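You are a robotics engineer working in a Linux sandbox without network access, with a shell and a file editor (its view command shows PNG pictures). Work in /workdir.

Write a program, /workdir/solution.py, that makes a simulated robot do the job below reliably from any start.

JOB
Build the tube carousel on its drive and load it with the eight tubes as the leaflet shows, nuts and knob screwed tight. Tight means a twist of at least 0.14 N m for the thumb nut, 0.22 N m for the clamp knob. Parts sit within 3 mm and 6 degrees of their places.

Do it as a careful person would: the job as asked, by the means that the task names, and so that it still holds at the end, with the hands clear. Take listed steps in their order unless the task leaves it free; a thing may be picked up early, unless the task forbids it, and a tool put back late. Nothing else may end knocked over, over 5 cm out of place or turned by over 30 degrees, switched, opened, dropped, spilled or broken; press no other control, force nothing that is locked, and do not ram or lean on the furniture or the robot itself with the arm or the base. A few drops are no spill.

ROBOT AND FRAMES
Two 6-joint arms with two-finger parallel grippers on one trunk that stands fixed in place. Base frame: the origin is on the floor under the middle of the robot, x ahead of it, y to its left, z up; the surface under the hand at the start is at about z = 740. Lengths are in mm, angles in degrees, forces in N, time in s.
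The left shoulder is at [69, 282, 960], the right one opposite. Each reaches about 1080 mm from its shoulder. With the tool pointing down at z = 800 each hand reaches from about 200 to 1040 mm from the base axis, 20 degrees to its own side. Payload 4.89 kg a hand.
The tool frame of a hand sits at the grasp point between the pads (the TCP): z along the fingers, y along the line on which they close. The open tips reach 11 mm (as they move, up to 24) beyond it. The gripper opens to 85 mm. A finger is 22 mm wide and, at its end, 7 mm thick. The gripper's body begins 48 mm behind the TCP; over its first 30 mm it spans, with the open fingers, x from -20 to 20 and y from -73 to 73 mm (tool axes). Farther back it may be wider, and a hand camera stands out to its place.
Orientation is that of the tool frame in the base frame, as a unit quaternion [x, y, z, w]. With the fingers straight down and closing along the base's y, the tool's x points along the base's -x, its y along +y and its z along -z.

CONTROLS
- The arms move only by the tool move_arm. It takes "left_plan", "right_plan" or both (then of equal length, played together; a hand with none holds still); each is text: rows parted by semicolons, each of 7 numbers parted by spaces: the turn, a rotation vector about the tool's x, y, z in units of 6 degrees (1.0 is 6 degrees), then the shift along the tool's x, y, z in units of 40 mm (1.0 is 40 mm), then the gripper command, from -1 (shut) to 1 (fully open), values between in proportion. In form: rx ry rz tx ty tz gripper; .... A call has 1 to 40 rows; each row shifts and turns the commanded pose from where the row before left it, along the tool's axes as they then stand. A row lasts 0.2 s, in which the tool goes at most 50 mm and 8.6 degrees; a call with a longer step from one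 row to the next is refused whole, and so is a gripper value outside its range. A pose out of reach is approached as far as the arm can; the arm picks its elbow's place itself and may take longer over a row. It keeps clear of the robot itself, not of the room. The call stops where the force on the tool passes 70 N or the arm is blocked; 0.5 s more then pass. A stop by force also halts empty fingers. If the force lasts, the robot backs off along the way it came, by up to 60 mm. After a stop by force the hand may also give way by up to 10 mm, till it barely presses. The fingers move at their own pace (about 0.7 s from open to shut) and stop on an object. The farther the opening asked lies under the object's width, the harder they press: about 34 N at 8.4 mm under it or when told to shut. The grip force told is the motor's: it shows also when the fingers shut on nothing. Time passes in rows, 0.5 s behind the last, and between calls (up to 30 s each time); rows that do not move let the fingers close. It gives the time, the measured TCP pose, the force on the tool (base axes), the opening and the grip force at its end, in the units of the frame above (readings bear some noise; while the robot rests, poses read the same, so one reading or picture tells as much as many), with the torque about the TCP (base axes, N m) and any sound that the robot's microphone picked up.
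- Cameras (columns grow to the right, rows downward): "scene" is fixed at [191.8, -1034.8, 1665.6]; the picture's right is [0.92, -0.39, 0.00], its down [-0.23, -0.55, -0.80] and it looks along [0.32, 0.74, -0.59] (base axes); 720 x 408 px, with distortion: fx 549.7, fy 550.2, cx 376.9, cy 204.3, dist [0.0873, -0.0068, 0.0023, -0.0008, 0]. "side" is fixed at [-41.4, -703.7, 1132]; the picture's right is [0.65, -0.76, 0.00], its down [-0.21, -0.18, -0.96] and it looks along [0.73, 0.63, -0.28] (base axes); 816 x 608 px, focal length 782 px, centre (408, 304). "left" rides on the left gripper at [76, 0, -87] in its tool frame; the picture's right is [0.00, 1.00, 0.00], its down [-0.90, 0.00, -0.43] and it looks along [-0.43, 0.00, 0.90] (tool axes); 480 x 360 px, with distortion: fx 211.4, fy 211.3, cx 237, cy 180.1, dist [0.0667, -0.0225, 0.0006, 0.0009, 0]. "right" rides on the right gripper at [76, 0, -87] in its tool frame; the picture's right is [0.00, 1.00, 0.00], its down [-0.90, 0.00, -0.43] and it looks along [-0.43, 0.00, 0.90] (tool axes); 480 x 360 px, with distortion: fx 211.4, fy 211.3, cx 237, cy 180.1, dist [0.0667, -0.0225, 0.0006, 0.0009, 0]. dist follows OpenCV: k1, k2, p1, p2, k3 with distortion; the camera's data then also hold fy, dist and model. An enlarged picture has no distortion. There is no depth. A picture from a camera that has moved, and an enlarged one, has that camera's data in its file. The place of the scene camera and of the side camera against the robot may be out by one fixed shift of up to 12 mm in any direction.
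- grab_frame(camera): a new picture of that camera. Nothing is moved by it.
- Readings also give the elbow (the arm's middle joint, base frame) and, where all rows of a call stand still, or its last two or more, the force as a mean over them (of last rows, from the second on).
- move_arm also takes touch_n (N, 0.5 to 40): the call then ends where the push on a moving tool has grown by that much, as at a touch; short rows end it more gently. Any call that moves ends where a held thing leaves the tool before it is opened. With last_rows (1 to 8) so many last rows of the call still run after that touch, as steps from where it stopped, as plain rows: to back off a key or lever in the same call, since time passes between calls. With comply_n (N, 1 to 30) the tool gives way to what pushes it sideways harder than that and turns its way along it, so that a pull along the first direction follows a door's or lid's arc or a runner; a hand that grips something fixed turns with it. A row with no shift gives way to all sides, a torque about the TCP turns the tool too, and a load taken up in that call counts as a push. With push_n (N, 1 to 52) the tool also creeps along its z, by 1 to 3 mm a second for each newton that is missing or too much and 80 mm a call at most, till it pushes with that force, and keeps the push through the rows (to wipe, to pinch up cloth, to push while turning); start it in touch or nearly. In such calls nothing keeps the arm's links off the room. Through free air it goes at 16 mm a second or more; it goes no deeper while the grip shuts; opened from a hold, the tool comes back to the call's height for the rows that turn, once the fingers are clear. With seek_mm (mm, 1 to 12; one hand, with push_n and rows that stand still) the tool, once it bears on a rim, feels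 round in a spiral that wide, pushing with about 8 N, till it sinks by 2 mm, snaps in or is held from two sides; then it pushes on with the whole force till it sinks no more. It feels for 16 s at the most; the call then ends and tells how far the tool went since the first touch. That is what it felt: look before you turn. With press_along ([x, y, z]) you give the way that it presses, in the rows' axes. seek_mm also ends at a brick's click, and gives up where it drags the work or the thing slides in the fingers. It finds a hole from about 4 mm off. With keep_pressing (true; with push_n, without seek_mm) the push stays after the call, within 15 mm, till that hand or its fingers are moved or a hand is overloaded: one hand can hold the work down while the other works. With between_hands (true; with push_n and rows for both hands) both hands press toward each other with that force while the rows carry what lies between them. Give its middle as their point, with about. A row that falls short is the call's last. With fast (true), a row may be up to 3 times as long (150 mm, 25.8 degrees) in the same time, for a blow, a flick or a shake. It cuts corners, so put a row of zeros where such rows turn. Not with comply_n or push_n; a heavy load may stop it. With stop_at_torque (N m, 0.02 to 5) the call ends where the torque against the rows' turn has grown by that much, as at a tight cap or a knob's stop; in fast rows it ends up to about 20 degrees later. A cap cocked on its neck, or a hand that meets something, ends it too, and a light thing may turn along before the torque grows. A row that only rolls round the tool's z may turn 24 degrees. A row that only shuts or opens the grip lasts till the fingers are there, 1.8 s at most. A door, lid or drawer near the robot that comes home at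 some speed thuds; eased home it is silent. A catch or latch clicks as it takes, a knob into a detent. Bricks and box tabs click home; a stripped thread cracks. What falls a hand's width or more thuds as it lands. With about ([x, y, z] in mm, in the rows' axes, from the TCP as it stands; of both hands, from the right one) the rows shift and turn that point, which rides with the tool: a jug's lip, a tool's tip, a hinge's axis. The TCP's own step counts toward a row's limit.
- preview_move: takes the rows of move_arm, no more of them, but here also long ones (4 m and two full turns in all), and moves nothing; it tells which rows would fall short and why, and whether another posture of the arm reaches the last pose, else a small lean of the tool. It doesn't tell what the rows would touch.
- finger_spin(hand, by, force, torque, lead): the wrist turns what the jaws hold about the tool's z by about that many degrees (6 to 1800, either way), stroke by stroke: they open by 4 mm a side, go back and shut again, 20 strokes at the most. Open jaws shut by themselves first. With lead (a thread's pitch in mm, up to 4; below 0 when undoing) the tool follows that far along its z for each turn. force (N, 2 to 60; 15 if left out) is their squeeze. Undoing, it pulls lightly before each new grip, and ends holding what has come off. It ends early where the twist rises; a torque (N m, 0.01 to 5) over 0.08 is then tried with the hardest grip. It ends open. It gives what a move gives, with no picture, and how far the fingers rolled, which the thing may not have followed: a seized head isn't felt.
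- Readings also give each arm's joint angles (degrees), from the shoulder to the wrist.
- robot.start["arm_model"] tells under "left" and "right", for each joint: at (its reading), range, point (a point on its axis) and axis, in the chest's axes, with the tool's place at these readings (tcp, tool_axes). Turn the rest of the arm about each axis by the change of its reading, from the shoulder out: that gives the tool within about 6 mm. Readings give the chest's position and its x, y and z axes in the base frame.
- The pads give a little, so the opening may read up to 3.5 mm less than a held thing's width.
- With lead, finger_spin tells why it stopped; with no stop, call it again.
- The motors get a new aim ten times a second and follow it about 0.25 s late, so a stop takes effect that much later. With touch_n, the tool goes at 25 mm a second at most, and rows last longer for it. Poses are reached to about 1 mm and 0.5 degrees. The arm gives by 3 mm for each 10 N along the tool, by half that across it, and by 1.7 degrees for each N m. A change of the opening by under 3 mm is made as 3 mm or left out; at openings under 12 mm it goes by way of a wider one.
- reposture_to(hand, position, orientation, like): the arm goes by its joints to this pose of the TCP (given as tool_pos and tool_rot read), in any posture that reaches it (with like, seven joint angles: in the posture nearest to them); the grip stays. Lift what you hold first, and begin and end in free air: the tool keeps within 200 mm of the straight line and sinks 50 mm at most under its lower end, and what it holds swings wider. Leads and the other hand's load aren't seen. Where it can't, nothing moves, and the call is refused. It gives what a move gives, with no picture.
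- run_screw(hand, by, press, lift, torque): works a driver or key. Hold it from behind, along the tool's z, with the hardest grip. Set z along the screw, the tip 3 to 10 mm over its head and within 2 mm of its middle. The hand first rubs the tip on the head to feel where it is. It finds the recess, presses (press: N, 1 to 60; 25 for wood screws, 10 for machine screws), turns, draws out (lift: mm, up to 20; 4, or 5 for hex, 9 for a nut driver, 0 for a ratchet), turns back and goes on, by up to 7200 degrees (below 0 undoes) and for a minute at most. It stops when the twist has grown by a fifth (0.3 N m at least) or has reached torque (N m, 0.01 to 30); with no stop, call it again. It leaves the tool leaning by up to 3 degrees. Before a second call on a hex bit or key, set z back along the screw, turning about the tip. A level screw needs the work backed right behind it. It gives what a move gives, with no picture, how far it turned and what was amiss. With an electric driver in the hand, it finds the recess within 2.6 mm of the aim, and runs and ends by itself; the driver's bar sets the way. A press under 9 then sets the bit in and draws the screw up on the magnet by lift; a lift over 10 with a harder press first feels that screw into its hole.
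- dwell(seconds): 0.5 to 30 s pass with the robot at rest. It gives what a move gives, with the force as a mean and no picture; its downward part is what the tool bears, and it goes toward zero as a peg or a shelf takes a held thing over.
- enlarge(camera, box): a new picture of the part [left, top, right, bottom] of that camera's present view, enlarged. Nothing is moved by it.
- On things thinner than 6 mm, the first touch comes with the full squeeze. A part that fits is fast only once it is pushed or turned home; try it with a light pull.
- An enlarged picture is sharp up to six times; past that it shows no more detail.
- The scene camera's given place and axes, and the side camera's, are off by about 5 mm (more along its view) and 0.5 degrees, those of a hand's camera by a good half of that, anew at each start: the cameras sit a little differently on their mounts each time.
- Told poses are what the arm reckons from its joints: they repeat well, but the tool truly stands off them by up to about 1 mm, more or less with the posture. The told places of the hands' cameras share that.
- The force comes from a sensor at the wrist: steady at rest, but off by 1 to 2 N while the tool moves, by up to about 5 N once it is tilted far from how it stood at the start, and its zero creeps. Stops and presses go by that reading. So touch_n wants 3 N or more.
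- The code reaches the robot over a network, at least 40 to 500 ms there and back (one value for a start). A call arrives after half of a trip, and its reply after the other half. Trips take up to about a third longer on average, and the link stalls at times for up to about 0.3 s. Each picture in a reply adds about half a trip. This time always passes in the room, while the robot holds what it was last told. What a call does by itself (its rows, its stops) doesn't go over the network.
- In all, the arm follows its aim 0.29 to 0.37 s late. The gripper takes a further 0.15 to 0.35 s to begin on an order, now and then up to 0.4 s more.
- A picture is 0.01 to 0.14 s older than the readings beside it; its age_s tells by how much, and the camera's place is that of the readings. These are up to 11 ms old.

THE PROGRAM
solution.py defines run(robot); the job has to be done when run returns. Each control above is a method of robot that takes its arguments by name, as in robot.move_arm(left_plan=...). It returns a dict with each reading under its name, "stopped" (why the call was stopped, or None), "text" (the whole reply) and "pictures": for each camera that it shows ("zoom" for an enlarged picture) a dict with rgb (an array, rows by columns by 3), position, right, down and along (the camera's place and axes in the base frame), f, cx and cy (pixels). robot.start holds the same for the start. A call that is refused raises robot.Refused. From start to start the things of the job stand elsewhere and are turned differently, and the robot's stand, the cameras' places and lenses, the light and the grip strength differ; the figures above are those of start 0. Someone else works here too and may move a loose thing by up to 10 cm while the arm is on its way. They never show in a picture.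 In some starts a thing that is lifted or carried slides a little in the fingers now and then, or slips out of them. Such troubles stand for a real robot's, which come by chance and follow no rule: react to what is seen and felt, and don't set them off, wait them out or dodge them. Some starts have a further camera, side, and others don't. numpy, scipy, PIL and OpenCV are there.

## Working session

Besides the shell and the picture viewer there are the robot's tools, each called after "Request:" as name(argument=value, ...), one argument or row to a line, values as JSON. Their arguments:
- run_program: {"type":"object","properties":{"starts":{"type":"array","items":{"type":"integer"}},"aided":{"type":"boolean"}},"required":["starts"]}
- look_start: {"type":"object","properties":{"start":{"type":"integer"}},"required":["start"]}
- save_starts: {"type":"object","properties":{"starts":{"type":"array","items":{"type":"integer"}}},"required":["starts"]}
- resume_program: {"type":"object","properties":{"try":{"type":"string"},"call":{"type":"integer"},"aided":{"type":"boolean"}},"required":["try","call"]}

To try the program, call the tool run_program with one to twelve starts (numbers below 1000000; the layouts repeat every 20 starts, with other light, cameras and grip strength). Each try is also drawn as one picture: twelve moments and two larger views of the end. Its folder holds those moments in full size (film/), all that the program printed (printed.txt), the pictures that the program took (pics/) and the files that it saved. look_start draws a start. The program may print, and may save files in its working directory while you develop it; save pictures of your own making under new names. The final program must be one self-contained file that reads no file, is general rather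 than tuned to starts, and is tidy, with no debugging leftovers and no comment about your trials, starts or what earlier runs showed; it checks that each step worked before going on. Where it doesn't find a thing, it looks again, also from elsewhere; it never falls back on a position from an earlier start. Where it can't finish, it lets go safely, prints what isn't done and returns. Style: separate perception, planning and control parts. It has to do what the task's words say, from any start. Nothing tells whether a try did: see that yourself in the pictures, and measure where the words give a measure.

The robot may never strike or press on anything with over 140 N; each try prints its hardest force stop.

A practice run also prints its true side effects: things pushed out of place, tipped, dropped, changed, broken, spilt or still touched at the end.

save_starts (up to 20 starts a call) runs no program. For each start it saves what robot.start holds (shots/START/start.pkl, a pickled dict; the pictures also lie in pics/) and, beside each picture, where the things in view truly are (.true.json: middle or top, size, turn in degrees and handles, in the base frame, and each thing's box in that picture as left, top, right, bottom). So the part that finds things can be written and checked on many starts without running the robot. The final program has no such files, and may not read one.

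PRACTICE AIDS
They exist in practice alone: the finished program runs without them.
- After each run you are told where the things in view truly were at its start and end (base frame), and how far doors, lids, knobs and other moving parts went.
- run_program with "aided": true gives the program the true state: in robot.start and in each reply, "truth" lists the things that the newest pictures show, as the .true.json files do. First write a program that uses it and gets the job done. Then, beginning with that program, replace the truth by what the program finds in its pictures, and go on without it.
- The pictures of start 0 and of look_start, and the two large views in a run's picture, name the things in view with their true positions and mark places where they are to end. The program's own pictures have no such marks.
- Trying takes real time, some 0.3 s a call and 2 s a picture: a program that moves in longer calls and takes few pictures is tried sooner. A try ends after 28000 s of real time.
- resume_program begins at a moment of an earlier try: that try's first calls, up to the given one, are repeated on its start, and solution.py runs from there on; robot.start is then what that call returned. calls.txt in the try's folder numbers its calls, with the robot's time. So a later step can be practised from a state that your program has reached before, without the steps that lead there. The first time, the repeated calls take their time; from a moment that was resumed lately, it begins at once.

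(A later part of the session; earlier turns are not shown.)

```bash
cd /workdir && cat src/40_control.py src/45_scout.py
```

```text
# ======================================================================================
# CONTROL: the hands
# ======================================================================================

STROKE = 320.0              # the wrist's roll in one stroke of spinning a nut down


class Setback(Exception):
    """Something didn't go as planned; after a new look the step can be tried again."""


class Impasse(Exception):
    """The job can't be taken any further."""


class Hand:
    """One arm with its gripper and its camera."""

    def __init__(self, robot, side, bench):
        self.robot, self.side, self.bench = robot, side, bench
        self.lens = robot.start["pictures"][side]
        self.mount, self.white = CAMERA, None
        self.bias = np.zeros(3)     # from the tool's reading to its steadier place as the pictures tell it
        self.drive = None           # where this hand finds the drive
        self.load = None            # the part that it holds, with its pose in the tool's frame
        self.gripped = 0.0          # the opening at which the fingers last stopped on a part
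        self.asked = WIDE_OPEN
        self.read(robot.start)

    def read(self, reply):
        axes = Rotation.from_quat(reply[f"{self.side}_tool_rot"]).as_matrix()
        self.pose = Pose(reply[f"{self.side}_tool_pos"] + self.bias, axes)
        self.opening = reply[f"{self.side}_width"]

    @property
    def held_pose(self):
        return self.pose @ self.load.pose

    def solids(self):
        """The fingers, a little closer together than they are, so that their edges aren't taken for a part's."""
        return [solid.placed(self.pose) for solid in gripper_solids(self.opening - 1.2)]

    def look(self, points=None, solids=()):
        """A picture, enlarged on the points if there are any; the solids and the fingers may be in the way."""
        size = np.array(self.lens["rgb"].shape[1::-1], float)
        middle = half = size / 2
        if points is not None:
            local = (self.pose @ self.mount).local(points)
            rays = np.clip(local[:, :2] / np.maximum(local[:, 2:], 20), -1.2, 1.2)
            rays *= 1 + np.polyval([*self.lens["dist"][1::-1], 0], (rays ** 2).sum(1, keepdims=True))
            pixels = np.clip(rays * self.lens["f"] + (self.lens["cx"], self.lens["cy"]), 0, size)
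            half = half * np.clip(((np.ptp(pixels, axis=0) + 8) / size).max(), 1 / 6, 1)
            middle = np.clip((pixels.min(0) + pixels.max(0)) / 2, half, size - half)
        corners = [int(round(n)) for n in (*(middle - half), *(middle + half))]
        picture = self.robot.enlarge(camera=self.side, box=corners)["pictures"]["zoom"]
        axes = Rotation.from_matrix(np.array([picture[name] for name in ("right", "down", "along")]).T)
        told = Pose(picture["position"], axes.as_matrix()) @ CAMERA.inverse()
        self.bias += 0.4 * (told.p - self.pose.p)
        self.pose = told
        if self.white is None:
            self.white = table_colour(picture["rgb"])
        return View(picture, told, self.mount, self.white, [*solids, *self.solids()])

    def follow(self, tools, **options):
        """Takes the tool through these poses, one for each row. Tells why it was stopped, if it was."""
        rows = [" ".join(f"{n:.5f}" for n in (*a.turn_to(b) / 6, *a.local(b.p) / 40, 2 * self.asked / WIDE_OPEN - 1))
                for a, b in zip([self.pose] + tools, tools)]
        for first in range(0, len(rows), 40):
            reply = self.robot.move_arm(**{f"{self.side}_plan": ";".join(rows[first:first + 40])}, **options)
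            self.read(reply)
            if self.load and (self.opening < self.gripped - 3.5 or "left the tool" in (reply["stopped"] or "")):
                name, self.load = self.load.kind.name, None
                raise Setback(f"the {name} slipped out of the fingers")
            if reply["stopped"]:
                return reply["stopped"]
        return None

    def move(self, *waypoints):
        """Goes through free air from waypoint to waypoint, and comes to rest at each."""
        tools = [self.pose]
        for waypoint in waypoints:
            leg = between(self.side, tools[-1], waypoint, 32 if self.load else 45)
            if len(leg) > 1 or waypoint is waypoints[-1] or np.linalg.norm(waypoint.p - tools[-1].p) > 2:
                tools += leg + [waypoint] * 2
        stopped = self.follow(tools[1:])
        if stopped:
            raise Setback(f"the {self.side} arm was stopped: {stopped}")

    def travel(self, goal, opening=None):
        """Goes to the goal round what stands on the bench; empty fingers open as asked on the way."""
        self.asked = opening or self.asked
        body = Body(self.side, self.gripped if self.load else self.asked, self.bench.solids(), self.load)
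        plan = low_route if self.load else route
        waypoints = plan(body, self.pose, goal) or plan(body, self.pose, goal, TRAVEL_MARGIN / 4)
        if waypoints is None:
            raise Setback(f"the {self.side} hand has no clear way to {goal.p.round()}")
        self.move(*waypoints)

    def wait_aside(self):
        place = Pose(WAITING[self.side], pointing_down())
        if np.linalg.norm(self.pose.p - place.p) > 10:
            self.travel(place, WIDE_OPEN)

    def feel(self, *legs, force=8.0):
        """Goes slowly along the legs, each a pose and a step, and tells whether it touched something."""
        tools = [self.pose]
        for goal, step in legs:
            tools += between(self.side, tools[-1], goal, step)
        return bool(self.follow(tools[1:], touch_n=force))

    def seek(self):
        """Feels round for the opening while pressing down lightly, and sinks into it."""
        self.follow([self.pose] * 2, push_n=10, seek_mm=4, press_along=list(-self.pose.R[2]))

    def set_jaws(self, opening):
        self.asked = float(np.clip(opening, 0, WIDE_OPEN))
        self.follow([self.pose])

    def grip(self, kind, squeeze, widths=None):
        least, most = widths or (kind.grip_width,) * 2
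        self.set_jaws(least - squeeze)
        self.gripped = self.opening
        if not least - 4.5 < self.opening < most + 2.5:
            raise Setback(f"the fingers closed to {self.opening} mm, not on the {kind.name}")

    def release(self):
        self.load = None
        self.set_jaws(self.gripped + JAW_PLAY)

    def back_off(self):
        """Goes a little way out from among things, by feel; with a load, straight up."""
        if self.load:
            goal = self.pose.shifted(np.clip(980 - self.pose.p[2], 0, 70) * Z)
        else:
            self.set_jaws(max(self.asked, self.opening + 6))
            goal = retreat(Body(self.side, self.asked, self.bench.solids()), self.pose)
        self.feel((goal, 5), force=20)

    def roll(self, degrees, advance=0.0, **options):
        """Rolls the tool about its axis, clockwise seen from behind, while it advances along it."""
        count = int(abs(degrees) / 23.5) + 1
        step, tools = Pose(advance / count * Z, turn(Z, degrees / count)), [self.pose]
        for _ in range(count):
            tools.append(tools[-1] @ step)
        return self.follow(tools[1:], **options)

    def spin_down(self, kind, centre, strokes):
        """Runs a nut or knob down its thread in long, light strokes. The wrist starts rolled fully back."""
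        for _ in range(strokes):
            self.grip(kind, 4)
            resisted = self.roll(Arm(self.side, self.pose).roll + STROKE / 2, stop_at_torque=0.1)
            self.set_jaws(kind.grip_width + 9)
            centre = centre - kind.pitch * STROKE / 360 * Z
            if resisted:
                break
            self.roll(Arm(self.side, self.pose).roll - STROKE / 2)
            self.follow([Pose(centre, pointing_down(self.pose.yaw + 180))])

    def tighten(self, kind):
        """Turns the nut or knob between the open fingers until it is tight; tells whether it got so."""
        for _ in range(4):
            reply = self.robot.finger_spin(hand=self.side, by=720, lead=kind.pitch, torque=kind.torque)
            self.read(reply)
            self.asked = min(self.opening, WIDE_OPEN)
            if "rose to the torque" in reply["text"]:
                return True
        return False


# ======================================================================================
# LOOKING ROUND: where the hands go to see, and what is concluded
# ======================================================================================

OVERVIEWS = ((620, 20, 1060), (520, 200, 1100), (520, -60, 1100), (680, 120, 1100))
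STATIONS = {"left": ((170, 330), (0, 320), (-240, 300), (-100, 30), (-330, 60)),    # ahead of and beside the drive
            "right": ((0, -280), (-240, -280), (170, -330), (60, -30), (-100, -600))}
STATION_LEVEL = 1080.0
CALIBRATION = ((0, 1040), (110, 915), (0, 915), (-110, 915))                # the tool's yaw and level


class Scout:
    """Finds the things of the job with the hands' cameras, and keeps the bench's record of them true."""

    def __init__(self, hands, bench):
        self.hands, self.bench = hands, bench
        self.active = hands["left"]

    def engage(self, side):
        """The hand of that side, once the other one is out of its way."""
        for hand in self.hands.values():
            if hand.side != side:
                hand.wait_aside()
        self.active = self.hands[side]
        return self.active

    def take_stock(self):
        for side in ("right", "left"):
            self.hands[side].wait_aside()
            self.hands[side].look()
        self.find_fixtures(self.engage("left"))
        for side in SIDES:
            hand = self.engage(side)
            self.calibrate_hand(hand)
            if side == "left":
                self.find_fixtures(hand)
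                self.find_tubes(hand)
            for station in STATIONS[side][:3]:
                if not self.bench.complete():
                    self.scan_from(side, station)
        self.search(self.bench.complete)

    def find_fixtures(self, hand):
        bench = self.bench
        for place in OVERVIEWS:
            hand.travel(Pose(place, pointing_down()), WIDE_OPEN)
            view = hand.look()
            drive, rack = find_drive(view), find_rack(view)
            if drive and rack and drive.holds(0.4) and rack.holds(0.25, 0.4):
                leaflet = find_leaflet(view, drive.pose)
                if leaflet.holds(0.3, 0.2):
                    bench.drive = bench.carousel = hand.drive or drive.pose
                    bench.rack, bench.leaflet = Pose(rack.pose.p, bench.drive.R), leaflet.pose
                    return
        raise Impasse("the drive, the rack and the leaflet aren't to be seen")

    def calibrate_hand(self, hand):
        """Learns from the drive's four screws how the camera sits on the hand, and where the drive is."""
        drive = self.bench.drive
        for share in (1, 0.75, 1.2):
            seen = []
            for yaw, level in CALIBRATION:
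                hand.travel(Pose(at_height(drive.p, level), pointing_down(share * yaw)), WIDE_OPEN)
                for number, screw in enumerate(drive.apply(SCREWS)):
                    view = hand.look(screw + 12 * heading([45, 135, 225, 315]))
                    sighting = locate(view, screw_shape, Pose(screw), 9)
                    if sighting.holds(0.4, 0.9):
                        seen.append((view, number, sighting.pose.p))
            if len(seen) >= 9:
                mount, found, error = calibrate(seen, drive)
                if error < 0.5:
                    hand.mount, hand.drive = mount, found
                    return
        raise Impasse(f"the {hand.side} camera can't be aligned on the drive's screws")

    def find_tubes(self, hand):
        bench = self.bench
        hand.travel(Pose(at_height(bench.rack.p, 1020), pointing_down()), WIDE_OPEN)
        view = hand.look(bench.rack.apply(box((-55, -110, 35), (55, 110, 105)).hull()))
        bench.rack = Pose(locate(view, rack_shape, bench.rack, 8).pose.p, bench.rack.R)
        for place in bench.rack.apply(RACK_PLACES):
            kind = max(TUBES, key=lambda kind: colour_share(view, kind, Pose(place)))
            if colour_share(view, kind, Pose(place)) > 0.4:
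                bench.loose.append(Part(kind, Pose(place)))

    def scan_from(self, side, station, yaw=0.0):
        place = Pose(at_height(self.bench.drive.apply((*station, 0)), STATION_LEVEL), pointing_down(yaw))
        with suppress(Setback):
            hand = self.engage(side)
            hand.travel(way_out(side, place, STATION_LEVEL), WIDE_OPEN)
            self.scan(hand)

    def scan(self, hand):
        """Strikes from the record the loose parts that have gone from view, and enters new ones."""
        bench = self.bench
        view = hand.look()
        for part in list(bench.loose):
            view.solids = bench.solids(without=part) + hand.solids()
            if (view.sees(part.solids()[0].grown(-1).hull()).all() and colour_share(view, part.kind, part.pose) < 0.3
                    and not self.sight(hand, part, 6)):
                bench.loose.remove(part)
        for spot in bench.open_spots[bench.due] if bench.missing(bench.due) > 0 else ():
            if view.shows(view.project(bench.seat(bench.due, spot).p)):
                self.enter(self.find_on_post(hand, bench.due, spot, 0.6))
        view.solids = bench.solids() + hand.solids()
        for kinds, spots in candidates(view, [kind for kind in STEPS if bench.missing(kind) > 0], bench.due):
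            for spot in filter(bench.holds, spots[:8]):
                reach = max(max(kind.radius, kind.height) for kind in kinds) + 18
                region = cylinder(reach, TABLE, spot[2] + max(kind.height for kind in kinds), spot)
                self.enter(recognise(hand.look(region.hull(), bench.solids()), spot, kinds))
            view.solids = bench.solids() + hand.solids()

    def enter(self, part):
        """Enters a part as a loose one, unless it is one that is known already."""
        bench = self.bench
        if part and bench.open_spots[part.kind] and all(
                other.solids()[0].distance(part.body) > 2 for other in bench.loose + bench.fitted):
            bench.loose.append(part)

    def search(self, found):
        """Looks the bench over, from more and more sides, until found() holds."""
        for yaw in (0, 70, -70):
            for side in sorted(SIDES, key=lambda side: side != self.active.side):
                place = self.bench.drive.local(self.hands[side].pose.p)
                for station in sorted(STATIONS[side], key=lambda station: flat_distance(station, place)):
                    if found():
                        return
                    self.scan_from(side, station, yaw)

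    def view_of(self, hand, points, reach, part):
        """A picture of the points and their surroundings, in which all that is known but the part may hide things."""
        load = Part(hand.load.kind, hand.held_pose).solids() if hand.load else []
        return hand.look(np.concatenate([points + reach * way for way in (X, -X, Y, -Y)]),
                         self.bench.solids(without=part) + load)

    def sight(self, hand, part, reach, afresh=False):
        """Measures anew where the part is and, afresh, which way up. Tells whether it was found within reach."""
        view = self.view_of(hand, part.hull(), reach, part)
        sightings = [track(view, part, reach)] + (sightings_near(view, part.body, part.kind) if afresh else [])
        sightings = [sighting for sighting in sightings if is_part(view, part.kind, sighting)]
        if sightings:
            part.pose = max(sightings, key=lambda sighting: sighting.evidence).pose
        return bool(sightings)

    def sight_load(self, hand):
        """Measures anew how the held part sits in the fingers."""
        kind = hand.load.kind
        points = Part(kind, hand.held_pose).hull()
        swung = 0.2 * kind.height * hand.pose.R[:, 0]
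        view = hand.look(np.concatenate([points + 4 * Z, points - 16 * Z + swung]))
        sighting = locate_in_grip(view, kind, hand.held_pose)
        if not sighting.holds(0.3, 0.3):
            raise Setback(f"the {kind.name} isn't in the fingers as it should be")
        hand.load.pose = hand.pose.inverse() @ sighting.pose

    def find_on_post(self, hand, kind, spot, quality, expected=None):
        """The part of the kind that shows at this spot of the carousel, seated or caught higher up, or None."""
        seat, span = self.bench.seat(kind, spot), kind.entry - kind.seat
        points = Part(kind, seat).hull()
        view = self.view_of(hand, np.concatenate([points, points + span * Z]), 4, expected)
        sighting = locate_on_post(view, kind, seat, span)
        return Part(kind, sighting.pose) if is_part(view, kind, sighting) and sighting.holds(quality, 0.4) else None

    def measure_carousel(self, hand):
        """Brings the carousel's frame up to date, by its uppermost disc if that can be seen."""
        centre, twist = hand.drive.p, 0.0
        for disc in [part for part in self.bench.fitted if part.kind.period][-1:]:
            if not (hand.load and hand.load.kind.period) and self.sight(hand, disc, 2):
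                centre = disc.pose.p
            twist = wrap(disc.pose.yaw - hand.drive.yaw, disc.kind.period)
        self.bench.carousel = upright(at_height(centre, TABLE), hand.drive.yaw + twist)
```

```bash
cd /workdir && cat src/00_geometry.py src/05_things.py src/07_body.py
```

```text
"""Builds the tube carousel on its drive and loads it with the eight tubes.

The file runs from geometry and the things of the job through perception, planning and control to the
job itself. Lengths are in mm, angles in degrees, forces in N, all in the robot's base frame.
"""
from contextlib import suppress
from copy import copy
from dataclasses import dataclass, replace
from functools import lru_cache
from itertools import chain, product

import cv2
import numpy as np
from scipy.optimize import least_squares
from scipy.spatial.transform import Rotation

# ======================================================================================
# GEOMETRY
# ======================================================================================

X, Y, Z = np.eye(3)


def unit(v):
    v = np.asarray(v, float)
    return v / np.maximum(np.linalg.norm(v, axis=-1, keepdims=True), 1e-9)


def turn(axis, degrees=1.0):
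    return cv2.Rodrigues(np.radians(degrees) * np.asarray(axis, float))[0]


def heading(degrees):
    a = np.radians(degrees)
    return np.stack([np.cos(a), np.sin(a), np.zeros_like(a)], -1)


def bearing(v):
    return float(np.degrees(np.arctan2(v[1], v[0])))


def wrap(degrees, period=360.0):
    return (degrees + period / 2) % period - period / 2


def angle_between(a, b):
    return float(np.degrees(np.arccos(np.clip(unit(a) @ unit(b), -1, 1))))


def swing(a, b):
    """The shortest turn that takes direction a to direction b, as a rotation vector."""
    return unit(np.cross(a, b)) * angle_between(a, b)


def flat_distance(a, b):
    return float(np.hypot(a[0] - b[0], a[1] - b[1]))


def at_height(p, z):
    return np.array([p[0], p[1], z], float)


class Pose:
    """A rigid frame: origin p and axes R (columns)."""

    def __init__(self, p=(0, 0, 0), R=None):
        self.p = np.array(p, float)
        self.R = np.eye(3) if R is None else np.array(R, float)

    def __matmul__(self, other):
        return Pose(self.p + self.R @ other.p, self.R @ other.R)

    def inverse(self):
        return Pose(-self.R.T @ self.p, self.R.T)

    def apply(self, points):
        return np.asarray(points, float) @ self.R.T + self.p

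    def local(self, points):
        return (np.asarray(points, float) - self.p) @ self.R

    def shifted(self, by):
        return Pose(self.p + by, self.R)

    def nudged(self, step):
        """Shifted by step[:3] and turned by the rotation vector step[3:6], in its own axes."""
        return self @ Pose(step[:3], turn(step[3:6]))

    def turn_to(self, other):
        return Rotation.from_matrix(self.R.T @ other.R).as_rotvec(degrees=True)

    @property
    def axis(self):
        return self.R[:, 2]

    @property
    def yaw(self):
        return bearing(self.R[:, 0])

    @property
    def pitch(self):
        """The turn about its y axis, which is to be level, that leans it from upright."""
        return bearing((self.R[2, 2], -self.R[2, 0]))


def upright(p, yaw=0.0):
    return Pose(p, turn(Z, yaw))


def leaning(yaw, pitch):
    return turn(Z, yaw) @ turn(Y, pitch)


def pointing_down(yaw=0.0):
    """Tool axes with the fingers down; at yaw 0 the camera is on the robot's side and looks ahead."""
    return turn(Z, yaw) @ np.diag([-1.0, 1.0, -1.0])


class Solid:
    """A box (half has three sizes) or a cylinder (half is its radius and half its height) about a pose."""

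    def __init__(self, pose, half):
        self.pose, self.half, self.round = pose, np.array(half, float), len(half) == 2

    def placed(self, pose):
        return Solid(pose @ self.pose, self.half)

    def grown(self, by):
        return Solid(self.pose, self.half + by)

    @property
    def top(self):
        return self.hull()[:, 2].max()

    @property
    def bears(self):
        """Whether it is a level slab, broad enough for a dropped part to stay on."""
        return bool(self.pose.axis[2] > 0.99 and self.half[:-1].min() >= 40 and self.half[-1] <= 20)

    def distance(self, points):
        q = np.abs(self.pose.local(points))
        if self.round:
            q = np.stack([np.hypot(q[..., 0], q[..., 1]), q[..., 2]], -1)
        q = q - self.half
        return np.linalg.norm(np.maximum(q, 0), axis=-1) + np.minimum(q.max(-1), 0)

    def entry(self, eye, points):
        """For each point, after what share of the way from the eye to it the solid is met; 1 if it isn't."""
        start = self.pose.local(eye)
        ray = self.pose.local(points) - start + 1e-9
        flat = slice(2 if self.round else 0, 3)
        half = self.half[1:] if self.round else self.half
        bounds = (np.array([-half, half])[:, None] - start[flat]) / ray[:, flat]
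        enter, leave = bounds.min(0).max(1), bounds.max(0).min(1)
        if self.round:
            power = (ray[:, :2] ** 2).sum(1)
            nearest = -(ray[:, :2] @ start[:2]) / power
            spread = np.sqrt(np.maximum(nearest ** 2 - (start[:2] @ start[:2] - self.half[0] ** 2) / power, 0))
            enter, leave = np.maximum(enter, nearest - spread), np.minimum(leave, nearest + spread)
        return np.where(np.maximum(enter, 0) < np.minimum(leave, 1), enter, 1.0)

    def blocks(self, eye, points):
        return self.entry(eye, points) < 1

    def hull(self, spacing=np.inf):
        """Points on its surface: those that span it, and more if they are to lie closer than spacing."""
        ticks = [np.linspace(-h, h, int(2 * h / spacing) + 2) for h in self.half]
        if self.round:
            rim = self.half[0] * heading(np.linspace(0, 360, 10 + int(self.half[0] / 2), endpoint=False))
            return self.pose.apply(np.concatenate([rim + z * Z for z in ticks[1]]))
        grid = np.stack(np.meshgrid(*ticks), -1).reshape(-1, 3)
        return self.pose.apply(grid[np.isclose(np.abs(grid), self.half).any(1)])


def box(low, high):
    return Solid(Pose(np.add(low, high) / 2), np.subtract(high, low) / 2)


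def cylinder(radius, low, high, centre=(0, 0)):
    return Solid(Pose(at_height(centre, (low + high) / 2)), (radius, (high - low) / 2))


# ======================================================================================
# THE THINGS OF THE JOB
# ======================================================================================

TABLE = 740.0
AXIS = np.zeros((1, 3))
STUDS = 50 * heading(45 + 90 * np.arange(4.0))
POCKETS = 74 * heading(22.5 + 45 * np.arange(8.0))
SCREWS = np.array([[x, y, 8.3] for x in (-63, 63) for y in (-68, 68)])
RACK_PLACES = np.array([[x, y, 4] for x in (24, -24) for y in (75, 25, -25, -75)])
SHAFT_TOP, STUD_TOP = 132.0, 115.0                  # above the table, on the drive


@dataclass(frozen=True, eq=False)
class Kind:
    """A kind of part. Its frame has the origin in the middle of the underside and z along its axis."""
    name: str
    colour: str
    radius: float
    height: float
    solids: tuple           # the first is the one to hold it by
    seat: float             # how high above the table its underside ends up
    entry: float            # how high the underside is when it first meets what it goes on or into
    grip_width: float
    grip_level: float       # the fingers close on the axis at this level ...
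    grip_depth: float       # ... and this far beyond the TCP,
    floor: float = 0.0      # their tips staying above this level
    spare_levels: tuple = ()    # where else to hold it when it is hard to get at
    squeeze: float = 12.0   # by how much less than its width the jaws are asked to open
    snag: float = 12.0      # how far above its rest it is at least, if it has caught on something
    period: float = 0.0     # the turn after which it looks the same; 0 for a round part
    reversible: bool = False    # whether either end may be its underside
    glide: float = 0.0      # how far it slides down by itself, where the hand can't follow
    thread: float = 0.0     # length of thread that it runs down
    pitch: float = 0.0
    torque: float = 0.0     # N m to tighten it with

    def depth(self, axes):
        """How far the part reaches below its origin when it has these axes."""
        return -min((solid.hull() @ axes[2]).min() for solid in self.solids)


RING = Kind("thrust ring", "brass", 22, 12, (cylinder(22, 0, 12),), seat=36, entry=SHAFT_TOP,
            grip_width=44, grip_level=6, grip_depth=18, reversible=True, glide=28)
LOWER_DISC = Kind("lower disc", "black", 90, 64,
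                  (cylinder(16, 8, 48), cylinder(90, 0, 8), *(cylinder(3, 8, 67, s) for s in STUDS)),
                  seat=48, entry=SHAFT_TOP, grip_width=32, grip_level=33, grip_depth=14, floor=8, period=90)
SPACER = Kind("spacer", "orange", 9, 40, (cylinder(9, 0, 40),), seat=56, entry=STUD_TOP,
              grip_width=18, grip_level=26, grip_depth=14, squeeze=9, reversible=True)
UPPER_DISC = Kind("upper disc", "grey", 90, 22, (cylinder(16, 4, 22), cylinder(90, 0, 4)), seat=96,
                  entry=SHAFT_TOP, grip_width=32, grip_level=13, grip_depth=16, floor=4, period=90)
NUT = Kind("thumb nut", "brass", 11, 14, (cylinder(11, 4, 14), cylinder(7, 0, 4)), seat=100, entry=STUD_TOP,
           grip_width=21.5, grip_level=8, grip_depth=18, squeeze=9, snag=5, thread=6, pitch=1.0, torque=0.2)
KNOB = Kind("clamp knob", "red", 20, 22, (cylinder(20, 8, 22), cylinder(14, 0, 8)), seat=118, entry=SHAFT_TOP,
            grip_width=39.5, grip_level=13, grip_depth=14, snag=6, thread=7.5, pitch=1.25, torque=0.32)
BLUE_TUBE, CREAM_TUBE = (
    Kind(f"{colour}-capped tube", colour, 9, 100, (cylinder(9.2, 84, 100), cylinder(8, 0, 84)), seat=52,
         entry=100, grip_width=18.3, grip_level=88, grip_depth=13, spare_levels=(62, 36, 10), squeeze=6, snag=4.5)
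    for colour in ("blue", "cream"))
TUBES = (BLUE_TUBE, CREAM_TUBE)

# The leaflet's steps: which parts go where on the carousel. With the drive's arrow pointing along -x,
# the blue caps fill the half on the +y side.
STEPS = {RING: AXIS, LOWER_DISC: AXIS, SPACER: STUDS, UPPER_DISC: AXIS, NUT: STUDS, KNOB: AXIS,
         BLUE_TUBE: POCKETS[:4], CREAM_TUBE: POCKETS[4:]}


@dataclass(eq=False)
class Part:
    kind: Kind
    pose: Pose

    @property
    def middle(self):
        return self.pose.apply(self.kind.height / 2 * Z)

    @property
    def body(self):
        """The middle of the piece that it is held by."""
        return self.pose.apply(self.kind.solids[0].pose.p)

    @property
    def lean(self):
        return angle_between(self.pose.axis, Z)

    @property
    def standing(self):
        return self.lean < 12

    def solids(self):
        return [solid.placed(self.pose) for solid in self.kind.solids]

    def hull(self, spacing=np.inf):
        return np.concatenate([solid.hull(spacing) for solid in self.solids()])

    def frames(self):
        """The poses that describe it equally well and whose y axis is level, for the pads to close along."""
        kind, axis = self.kind, self.pose.axis
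        if kind.period or not 12 < self.lean < 168:
            return [self.pose @ Pose(R=turn(Z, spin)) for spin in np.arange(0, 360, kind.period or 15)]
        ends = [Pose(self.pose.p, leaning(bearing(axis), self.lean))]
        if kind.reversible:
            ends.append(ends[0] @ Pose(kind.height * Z, turn(Y, 180)))
        return [end @ Pose(R=turn(Z, spin)) for end in ends for spin in (0, 180)]


# The fixtures, each in its own frame on the table. The drive's arrow points along its -x.
ARROW_SOLIDS = tuple(box((x - 13, -half, 0), (x, half, 9)) for x, half in ((-66, 14.5), (-79, 9.5), (-91, 5)))
DRIVE_SOLIDS = (box((-70, -75, 0), (70, 75, 8)), *ARROW_SOLIDS, cylinder(56, 0, 32), cylinder(24, 32, 36),
                cylinder(8.5, 36, 88), cylinder(4, 88, SHAFT_TOP))
RACK_SOLIDS = (box((-45, -99, 0), (45, 99, 35)), box((-45, -110, 0), (45, 110, 4)))
LEAFLET_SHEET = Pose((0, 0, 2), turn(Y, -60))       # x runs up the sheet from the middle of its foot
LEAFLET_SOLIDS = (box((0, -213, -6), (307, 213, 4)).placed(LEAFLET_SHEET), box((0, -210, 0), (195, 210, 3)),
                  box((80, -150, 0), (195, 150, 130)))
# The rack is screwed to the bench, so the walls and the stores along them stand fixed in its frame.
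WALL_SOLIDS = (box((206, -1500, -50), (400, 1500, 1500)), box((-1500, 362, -50), (400, 600, 1500)),
               box((75, -1500, 0), (210, -620, 110)))
TABLE_EDGES = (-605, -920)                          # front and right, in the rack's frame


# ======================================================================================
# THE ROBOT'S BODY
# ======================================================================================

SIDES = {"left": 1, "right": -1}
WAITING = {"left": (400, 330, 1060), "right": (400, -380, 1060)}     # where an idle hand stays
WIDE_OPEN = 85.0
PAD_HALF = 11.0
CAMERA = Pose((76.2, 0, -86.6), turn(Y, -25.5) @ turn(Z, 90))        # nominal, in the tool's frame
ROLL_LIMIT = 170.0
UPPER_ARM, FOREARM = 425.0, 392.0
HOUSING = np.array([[0, 0, -100, 39], [0, 0, -130, 41], [0, 0, -160, 43], [0, 0, -195, 46], [80, 0, -101, 27],
                    [55, 0, -118, 22], [-42, 0, -100, 22]], float)   # balls: middle and radius


def tip_reach(opening):
    """How far the finger tips lie beyond the TCP."""
    return 23.7 - 12.7 * ((opening - 15) / 70) ** 2


def gripper_solids(opening):
    """The pads, the links behind them and the palm, in the tool's frame."""
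    tip, inner = tip_reach(opening), opening / 2
    finger = [((-PAD_HALF, inner, tip - 20), (PAD_HALF, inner + 7.5, tip)),
              ((-PAD_HALF, inner, tip - 38), (PAD_HALF, inner + 13, tip - 20)),
              ((-15, inner + 1, tip - 56), (15, inner + 30, tip - 38)),
              ((-20, 10, -95), (20, 62 + opening / 6.5, tip - 56))]
    mirrored = [((a[0], -b[1], a[2]), (b[0], -a[1], b[2])) for a, b in finger]
    return [box(*corners) for corners in finger + mirrored] + [box((-20, -38, -95), (20, 38, -48))]


class Arm:
    """Where an arm's joints lie for a pose of its tool, with the elbow up. slack is below 0 out of reach."""

    def __init__(self, side, tool):
        sign = SIDES[side]
        shoulder = np.array([60, 420 * sign, 960.0])
        wrist = tool.p - 242 * tool.axis
        span = max(flat_distance(wrist, shoulder), 135.0)
        self.bearing = bearing(wrist - shoulder) + sign * np.degrees(np.arcsin(134 / span))
        inward = heading(self.bearing - 90 * sign)
        outward = sign * unit(np.cross(inward, tool.axis))
        self.roll = np.degrees(np.arctan2(-outward @ tool.R[:, 1], -outward @ tool.R[:, 0]))
        end = wrist - 100 * outward - 127 * inward
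        length, ahead = np.linalg.norm(end - shoulder), unit(end - shoulder)
        self.stretch = length / (UPPER_ARM + FOREARM)
        self.slack = min(800 * (0.98 - self.stretch), 800 * (self.stretch - 0.27), span - 240,
                         ROLL_LIMIT - abs(self.roll), 100 * (0.88 - abs(inward @ tool.axis)))
        along = min((UPPER_ARM ** 2 - FOREARM ** 2 + length ** 2) / (2 * length), UPPER_ARM)
        self.elbow = shoulder + along * ahead + np.sqrt(UPPER_ARM ** 2 - along ** 2) * sign * np.cross(inward, ahead)
        joints = np.array([wrist, wrist - 100 * outward, end + 63 * inward, end, self.elbow])
        forearm = np.linspace(end, self.elbow, 8)[1:-1]
        self.balls = np.concatenate([np.c_[joints, [62, 62, 55, 62, 70]], np.c_[forearm, [45] * 6]])
```

```bash
cd /workdir && cat x_fall.py x_disc.py dev_tail.py dr.sh f.sh t23.py devlib.py
```

```text
# ---------------- deliberate drops (practice only) ----------------
_D = {'rows': None, 'rng': None, 'dropped': set()}
_FIRST = {RING: .4, LOWER_DISC: .3, SPACER: .4, UPPER_DISC: .3, NUT: .5, KNOB: .6, BLUE_TUBE: .7, CREAM_TUBE: .7}
_pick0, _follow0, _advance0, _confirm0 = Job.pick, Hand.follow, Job.advance, Job.confirm
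def _pick(self, hand, plan):
    if _D['rng'] is None: _D['rng'] = np.random.default_rng(int(abs(self.bench.drive.p.sum()) * 1000))
    kind = plan.part.kind; key = (kind, len(self.bench.open_spots[kind])); _D['rows'] = None
    if key not in _D['dropped'] and _D['rng'].random() < _FIRST[kind]: _D['rows'] = int(_D['rng'].integers(7, 36))
    _D['dropped'].add(key)
    return _pick0(self, hand, plan)
def _follow(self, tools, **options):
    if self.load and _D['rows'] is not None:
        if _D['rows'] < len(tools):
            k, _D['rows'] = _D['rows'], None
            n = min(k + 3, len(tools), 40); tools = (tools[:n] + [tools[n - 1]] * 3)[:min(k + 3, 40)]
            rows = [" ".join(f"{x:.5f}" for x in (*a.turn_to(b) / 6, *a.local(b.p) / 40, 2 * (self.asked if i < k else self.gripped + 7) / WIDE_OPEN - 1)) for i, (a, b) in enumerate(zip([self.pose] + tools, tools))]
            self.read(self.robot.move_arm(**{f"{self.side}_plan": ";".join(rows)}, **options))
            name, at, self.load = self.load.kind.name, (tools[min(k, len(tools) - 1)] @ self.load.pose).p, None
            self.asked = self.gripped + 7
            _tr('DROP', name, at.round(), 'row', k); self.robot.dwell(seconds=1.0)
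            raise Setback(f"the {name} was dropped")
        _D['rows'] -= len(tools)
    return _follow0(self, tools, **options)
def _advance(self, kind):
    try: return _advance0(self, kind)
    except Impasse as e:
        _tr('IMPASSE', e); print('IMPASSE', e); self.hands['left'].robot.grab_frame(camera='scene')
        if kind.period: raise
        self.bench.open_spots[kind] = []
def _confirm(self, hand, part, spot):
    if part.kind.thread: return self.bench.enter_as_fitted(part, spot)
    return _confirm0(self, hand, part, spot)
_release0 = Hand.release
def _release(self): _D['rows'] = None; _release0(self)
Job.pick, Hand.follow, Job.advance, Hand.release = _pick, _follow, _advance, _release
if not globals().get('_SCREW'): Job.confirm, Job.screw_down = _confirm, lambda *a: None


# ---------------- drops of discs only; logs views and goes on by the truth if need be ----------------
_N = {}
def _pick(self, hand, plan):
    if _D['rng'] is None: _D['rng'] = np.random.default_rng(int(abs(self.bench.drive.p.sum()) * 1000))
    kind = plan.part.kind; _D['rows'] = None
    if kind.period and plan.berth.spot is not None and _N.get(kind, 0) < 3:
        _N[kind] = _N.get(kind, 0) + 1; _D['want'] = _D['rng'].uniform(25, 150)
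    else: _D['want'] = None
    return _pick0(self, hand, plan)
_follow1 = Hand.follow
def _follow2(self, tools, **options):
    if self.load and _D.get('want'):
        tools = [t for a, b in zip([self.pose] + tools, tools) for t in ([b] if not 'touch_n' in options else [b])]
        k = next((i for i, t in enumerate(tools) if flat_distance(t.p, self.bench.drive.p) < _D['want']), None)
        if k is not None: _D['rows'], _D['want'] = k, None
    return _follow1(self, tools, **options)
def _advance2(self, kind):
    if kind is NUT: raise Impasse('end of test')
    return _advance(self, kind)
Job.pick, Hand.follow, Job.advance = _pick, _follow2, _advance2


# ---------------- development tracer ----------------
import pickle as _pk, time as _time, traceback as _tb, os as _os
np.set_printoptions(precision=2, suppress=True, linewidth=200)
_T = {'n': 0, 'clock': 0.0, 'file': None, 'log': [], 'k': 0, 'cpu': 0}
def _tr(*a):
    _T['file'].write('%d %.0f ' % (_T['n'], _T['clock']) + ' '.join(str(x) for x in a) + '\n'); _T['file'].flush()
class _Rec:
    def __init__(s, robot): s._r = robot; s.start = robot.start; s.Refused = robot.Refused
    def __getattr__(s, name):
        f = getattr(s._r, name)
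        def call(**kw):
            r = f(**kw); _T['n'] += 1; _T['clock'] = r.get('clock', _T['clock'])
            rec = {k: v for k, v in r.items() if k != 'pictures'}
            rec['pictures'] = {c: {**{k: v for k, v in p.items() if k != 'rgb'}, 'jpg': cv2.imencode('.jpg', np.asarray(p['rgb']), [1, 97])[1]} for c, p in (r.get('pictures') or {}).items()}
            _T['log'].append((name, kw, rec))
            if name not in ('enlarge', 'grab_frame'):
                h = kw.get('hand') or ('left' if 'left_plan' in kw else 'right')
                known = ('tool_pos', 'tool_rot', 'force', 'ft_torque', 'width', 'joint', 'elbow', 'chest', 'clock', 'truth')
                extra = [l[:200] for l in r['text'].split('\n') if l and not any(k in l.split(':')[0] for k in known)]
                R = Rotation.from_quat(r[h + '_tool_rot']).as_matrix()
                _tr('   ', name[:4], h[0], len(kw.get(h + '_plan', '').split(';')), {k: v for k, v in kw.items() if 'plan' not in k and k not in ('hand', 'press_along')} or '', r[h + '_tool_pos'], 'q6', r[h + '_joint angles'][-1], 'tilt %.0f' % angle_between(R[:, 2], -Z), 'F', r[h + '_force'], 'w', r[h + '_width'], r[h + '_finger_force'], extra or '')
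            return r
        return call
def _overlay(view, shape, s, tag):
    im = view.rgb[:, :, ::-1].copy(); o = shape(s.pose.local(view.camera.p)).placed(s.pose)
    for u, ok in zip(view.project(o.points), view.sees(o.points)):
        if np.all(np.abs(u) < 5000): cv2.circle(im, tuple(int(round(a * 16)) for a in u), 12, (0, 255, 0) if ok else (0, 0, 255), -1, cv2.LINE_AA, 4)
    cv2.putText(im, '%d %s q%.2f v%.2f' % (_T['n'], tag, s.quality, s.visible), (4, 14), 0, .5, (0, 255, 255), 1)
    _T['log'].append(('overlay', (_T['n'], tag), cv2.imencode('.jpg', im, [1, 88])[1]))
_locate, _in_grip, _part_shape, _calibrate, _plan = locate, locate_in_grip, part_shape, calibrate, plan_transfer
def part_shape(kind):
    f = _part_shape(kind); f.kind = kind; return f
def locate(view, shape, guess, reach, turns=None):
    s = _locate(view, shape, guess, reach, turns); kind = getattr(shape, 'kind', None); tag = kind.name if kind else shape.__name__
    if shape is not screw_shape: _tr('  locate', tag, s.pose.p, 'moved', (s.pose.p - guess.p)[:2], 'yaw %.2f q%.2f v%.2f' % (s.pose.yaw, s.quality, s.visible), 'col %.2f' % colour_share(view, kind, s.pose) if kind else '')
    _overlay(view, shape, s, tag); return s
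def locate_in_grip(view, kind, guess):
    s = _in_grip(view, kind, guess)
    _tr('  in grip', kind.name, 'shift', s.pose.p - guess.p, 'turn', guess.turn_to(s.pose), 'in tool', view.tool.local(s.pose.p), 'q%.2f v%.2f' % (s.quality, s.visible))
    _overlay(view, part_shape(kind), s, 'grip ' + kind.name); return s
_leaning, _on_post, _recognise = locate_leaning, locate_on_post, recognise
def locate_leaning(view, kind, guesses, reach):
    s = _leaning(view, kind, guesses, reach); p = Part(kind, s.pose)
    _tr('  leaning', kind.name, p.body, 'lean %.0f az %.0f q%.2f v%.2f col %.2f' % (p.lean, bearing(s.pose.axis), s.quality, s.visible, colour_share(view, kind, s.pose)))
    _overlay(view, part_shape(kind), s, 'lean ' + kind.name); return s
def locate_on_post(view, kind, lowest, span):
    s = _on_post(view, kind, lowest, span)
    _tr('  on post', kind.name, s.pose.p - lowest.p, 'yaw %.2f q%.2f v%.2f col %.2f' % (s.pose.yaw, s.quality, s.visible, colour_share(view, kind, s.pose)))
    _overlay(view, part_shape(kind), s, 'post ' + kind.name); return s
_ldisc = locate_leaning_disc
def locate_leaning_disc(view, kind, spot, reach):
    t = _time.process_time(); s = _ldisc(view, kind, spot, reach)
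    _tr('  leaning', kind.name, s.pose.p, 'lean %.1f az %.0f q%.2f v%.2f col %.2f %.1fs' % (Part(kind, s.pose).lean, bearing(s.pose.axis), s.quality, s.visible, colour_share(view, kind, s.pose), _time.process_time() - t))
    _overlay(view, part_shape(kind), s, 'lean ' + kind.name); return s
def recognise(view, spot, kinds):
    p = _recognise(view, spot, kinds); _tr('  RECOGNISED', kinds[0].colour, spot.round(), p and (p.kind.name, p.body, 'lean %.0f' % p.lean)); return p
def calibrate(screws, drive):
    m, d, e = _calibrate(screws, drive); _tr('  calibrate', len(screws), CAMERA.local(m.p), CAMERA.turn_to(m), d.p, 'yaw %.2f err %.3f' % (d.yaw, e)); return m, d, e
def plan_transfer(part, berths, solids, *a):
    t = _time.process_time(); p = _plan(part, berths, solids, *a)
    _tr(' plan', part.kind.name, part.pose.p, 'lean %.0f' % part.lean, p and (p.side, 'tilt %.0f>%.0f' % (angle_between((p.frame @ p.hold.grip).axis, -Z), angle_between((p.berth.pose @ p.hold.grip).axis, -Z)), p.lift, 'cost %.0f' % p.cost, a, np.array(p.hold.widths), p.berth.pose.p, 'lean %.0f' % p.berth.pose.pitch), '%.1fs' % (_time.process_time() - t)); return p
def _wrap(cls, name):
    f = getattr(cls, name)
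    def g(self, *a, **k):
        _tr(name.upper(), *[x.name if isinstance(x, Kind) else x.kind.name if isinstance(x, Part) else x.pose.p if isinstance(x, Berth) else '' for x in a])
        try: return f(self, *a, **k)
        except Setback as e:
            if not getattr(e, 'told', 0): _tr('SETBACK', e); e.told = 1
            raise
    setattr(cls, name, g)
for _c, _n in ((Job, 'advance'), (Job, 'pick'), (Job, 'put'), (Job, 'lower'), (Job, 'screw_down'), (Job, 'confirm'), (Job, 'regroup'), (Job, 'set_down'), (Job, 'empty'), (Job, 'straighten_carousel'), (Scout, 'scan'), (Scout, 'take_stock'), (Scout, 'search'), (Hand, 'seek')): _wrap(_c, _n)
def _plain(o):
    if isinstance(o, Kind): return {'$k': o.name}
    if isinstance(o, Pose): return {'$p': (o.p.tolist(), o.R.tolist())}
    if isinstance(o, Part): return {'$part': (o.kind.name, o.pose.p.tolist(), o.pose.R.tolist())}
    if isinstance(o, np.ndarray): return {'$a': o.tolist()}
    if isinstance(o, list): return [_plain(x) for x in o]
    return float(o) if isinstance(o, np.floating) else o
def _unplain(o):
    K = {k.name: k for k in STEPS}
    if isinstance(o, list): return [_unplain(x) for x in o]
    if isinstance(o, dict):
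        (t, v), = o.items()
        return K[v] if t == '$k' else Pose(*v) if t == '$p' else Part(K[v[0]], Pose(*v[1:])) if t == '$part' else np.array(v)
    return o
def _state(job):
    b = job.bench
    return {'bench': {k: _plain(getattr(b, k)) for k in ('drive', 'rack', 'leaflet', 'carousel', 'loose', 'fitted')}, 'open': {k.name: _plain(v) for k, v in b.open_spots.items()}, 'active': job.scout.active.side,
            'hands': {s: {k: _plain(getattr(h, k)) for k in ('mount', 'white', 'bias', 'drive', 'load', 'gripped', 'asked', 'pose', 'opening')} for s, h in job.hands.items()}}
def _restore(job, S):
    for k, v in S['bench'].items(): setattr(job.bench, k, _unplain(v))
    job.bench.open_spots = {k: _unplain(S['open'][k.name]) for k in STEPS}
    for s, d in S['hands'].items():
        for k, v in d.items(): setattr(job.hands[s], k, _unplain(v))
    job.scout.active = job.hands[S['active']]
def _snap(name):
    f = getattr(Job, name)
    def g(self, *a):
        _T['log'].append(('overlay', (_T['n'], 'state ' + name), _state(self))); return f(self, *a)
    setattr(Job, name, g)
_snap('advance'); _snap('regroup')
_travel = Hand.travel
def _trav(self, goal, opening=None):
    try: return _travel(self, goal, opening)
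    except Setback as e:
        _tr('SETBACK', e); e.told = 1; raise
Hand.travel = _trav
_run = run
def run(robot):
    _T['file'] = open('trace.txt', 'w'); t0 = _time.time()
    try: _run(_Rec(robot))
    except Exception: _tr(_tb.format_exc()); raise
    finally:
        _tr('END real %.0f cpu %.0f' % (_time.time() - t0, _time.process_time()))
        _pk.dump(({k: v for k, v in robot.start.items()}, _T['log']), open('rec.pkl', 'wb'))
#!/bin/bash
# dr.sh RUN : drops, what was recognised and planned after them
grep -E "DROP|IMPASSE|SETBACK|RECOGNISED.*lean|on post.*q0.[6-9]| plan .*lean [1-9][0-9]* [(N]| plan .*None| plan .* 7[45][0-9]\.[0-9 ]*\] lean|SEARCH|STRAIGHTEN|^END|Error" runs/$1/trace.txt | awk '/DROP|SETBACK/{on=6} on>0{print; on--}' | sed -E 's/ +/ /g; s/-capped//; s/\.[0-9]+//g; s/array//g' | grep -v "SEARCH\|on post\|was dropped" | cut -c1-170
#!/bin/bash
awk -v a=$2 -v b=$3 '$1>=a && $1<=b' runs/$1/trace.txt | sed -E 's/ +/ /g; s/-capped//; s/array//g; s/stopped in row ([0-9]+).*changed by/stop \1/; s/\{.touch_n.: ([0-9.]+)\}/T\1/' | grep -v "SCAN\|EMPTY\|SEARCH\|ADVANCE" | cut -c1-${4:-150}
import sys; argv=sys.argv[1:]; sys.argv=sys.argv[:1]+['a','b']
exec(open('t11.py').read().replace("__name__=='__main__'","0"))
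for a in argv:
    run,n=a.split(':'); b=state_at(run,int(n)); kind=b.due; print(a,b.n,kind.name,[(p.pose.p.round(),round(p.lean)) for p in b.stock(kind)]); at={}; n0=len(b.open_spots[kind])
    for _ in range(4):
        if len(b.open_spots[kind])<n0: break
        t=time.time(); P=plan_advance(b,b.stock(kind)[::-1][:1])
        if P is None: print('   NONE %.1fs'%(time.time()-t)); break
        print('   %.1fs'%(time.time()-t),np.round(P.hold.widths),end=''); sim(b,P,at,True)
import pickle, glob, json, time
for _f in sorted(glob.glob('/workdir/src/*.py')): exec(compile(open(_f).read(),_f,'exec'))
from mont import mont
np.set_printoptions(precision=2,suppress=True,linewidth=200)
MOUNT=Pose([76.2,0,-86.6],Rotation.from_matrix(np.array([[0,1,0],[-0.9026,0,-0.4305],[-0.4305,0,0.9026]]).T).as_matrix())
def tool_of(x):
    p=x[3]; R=np.array([p['right'],p['down'],p['along']]).T; U,_,Vt=np.linalg.svd(R); return Pose(p['position'],U@Vt)@MOUNT.inverse()
def draw(v,o,scale=1,im=None,col=(0,255,0)):
    if im is None: im=cv2.resize(v.rgb[:,:,::-1],None,fx=scale,fy=scale,interpolation=cv2.INTER_CUBIC)
    for u in (v.project(o.points)+0.5)*scale-0.5:
        if np.all(np.abs(u)<5000): cv2.circle(im,tuple(int(round(a*16)) for a in u),10,col,-1,cv2.LINE_AA,4)
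    return im
def show(v,shape,pose,scale=1,im=None,col=(0,255,0)): return draw(v,shape(pose.local(v.camera.p)).placed(pose),scale,im,col)
def survey_log(s): return pickle.load(open(f'/workdir/runs/{"012" if s<10 else "013"}_start{s}/log.pkl','rb'))
def grid(im,step=40,scale=1):
    im=im.copy()
    for x in range(0,int(im.shape[1]/scale),step): cv2.line(im,(int(x*scale),0),(int(x*scale),8),(0,0,255)); cv2.putText(im,str(x),(int(x*scale),18),0,.35,(0,0,255))
    for y in range(0,int(im.shape[0]/scale),step): cv2.line(im,(0,int(y*scale)),(8,int(y*scale)),(0,0,255)); cv2.putText(im,str(y),(8,int(y*scale)+4),0,.35,(0,0,255))
    return im
def truth(s):
    T={}
    for f in glob.glob(f'/workdir/shots/{s%20}/pics/*.true.json'):
        j=json.load(open(f))
        for t in (j['things'] if isinstance(j,dict) else j): T[(t['name'],*t['centre'])]=t
    return list(T.values())
CAL={'left':MOUNT.nudged([.66,-1.07,1.1,.16,.12,.18]),'right':MOUNT.nudged([1.49,-1.14,-1.,0.2,0.19,0.06])}
def wire(v,solids,scale=1,im=None,col=(0,255,0)):
    if im is None: im=cv2.resize(v.rgb[:,:,::-1],None,fx=scale,fy=scale,interpolation=cv2.INTER_CUBIC)
    for s in solids:
        h=cv2.convexHull(np.clip((v.project(s.hull())+.5)*scale,-20000,20000).astype(np.int32)); cv2.polylines(im,[h],True,col,1)
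    return im
def oldlog(run): return pickle.load(open(f'/workdir/runs/{run}/log.pkl','rb'))
import sys
def views(s):
    L=survey_log(s); W={}
    for x in L: W.setdefault(x[1],table_colour(x[3]['rgb']))
    return {(x[1],x[0]):View(x[3],tool_of(x),MOUNT,W[x[1]]) for x in L}
KN={'thrust ring':RING,'lower disc':LOWER_DISC,'spacer':SPACER,'upper disc':UPPER_DISC,'thumb nut':NUT,'clamp knob':KNOB,'blue-capped broth tube':BLUE_TUBE,'cream-capped saline tube':CREAM_TUBE}
def true_bench(s):
    b=Bench(); TT=truth(s)
    T=np.mean([t['centre'] for t in TT if 'tube' in t['name']],0); T[2]=740
    b.rack=Pose(T); b.drive=b.carousel=Pose(T-(165,235,0))
    b.leaflet=upright(*pickle.load(open('/workdir/leaf.pkl','rb'))[s%20])
    b.loose=[Part(KN[t['name']],upright([*t['centre'][:2],t['foot_top_z'][0]],t['yaw'])) for t in TT if t['name'] in KN]
    return b
class rec:
    def __init__(s,run):
        s.start,s.log=pickle.load(open(f'/workdir/runs/{run}/rec.pkl','rb')); s.C=[None]+[e for e in s.log if e[0]!='overlay']
        s.cal=next((e[2] for e in s.log if e[0]=='overlay' and e[1][1]=='cal'),None)
        s.samples=[e[2] for e in s.log if e[0]=='overlay' and e[1][1]=='sample']
        s.mount={}; s.white={}
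        for e in s.C[1:]:
            if e[0]=='enlarge' and e[1]['camera'] not in s.white: s.white[e[1]['camera']]=table_colour(cv2.imdecode(e[2]['pictures']['zoom']['jpg'],1))
        import re
        L=[l for l in open(f'/workdir/runs/{run}/trace.txt') if ' calibrate ' in l]
        for side,l in zip(('left','right'),L):
            a=[np.array(x.split(),float) for x in re.findall(r'\[([^\]]*)\]',l)]; s.mount[side]=CAMERA.nudged(np.r_[a[0],a[1]])
            if side=='left': s.drive=upright(a[2],float(l.split('yaw')[1].split()[0]))
    def view(s,n,solids=()):
        e=s.C[n]; side=e[1]['camera']; p=dict(e[2]['pictures']['zoom']); p['rgb']=cv2.imdecode(p['jpg'],1)
        axes=Rotation.from_matrix(np.array([p[k] for k in ('right','down','along')]).T).as_matrix()
        tool=Pose(p['position'],axes)@CAMERA.inverse()
        w=next((x[2][side+'_width'] for x in s.C[n:0:-1] if side+'_width' in x[2]),85)
        v=View(p,tool,s.mount[side],s.white[side],list(solids)+[x.placed(tool) for x in gripper_solids(w)]); v.opening=w
        return v
exec(open('/workdir/dev_tail.py').read().split("def _plain")[1].split("def _state")[0].join(["def _plain",""]))
def state_at(run,n):
    log=pickle.load(open(f'/workdir/runs/{run}/rec.pkl','rb'))[1]
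    S=[e for e in log if e[0]=='overlay' and e[1][1].startswith('state') and e[1][0]<=n][-1]
    b=Bench()
    for k,v in S[2]['bench'].items(): setattr(b,k,_unplain(v))
    b.open_spots={k:_unplain(S[2]['open'][k.name]) for k in STEPS}; b.S=S[2]; b.n=S[1]
    return b
def tool_at(R,n,side):
    r=R.C[n][2]; return Pose(r[side+'_tool_pos'],Rotation.from_quat(r[side+'_tool_rot']).as_matrix())
```

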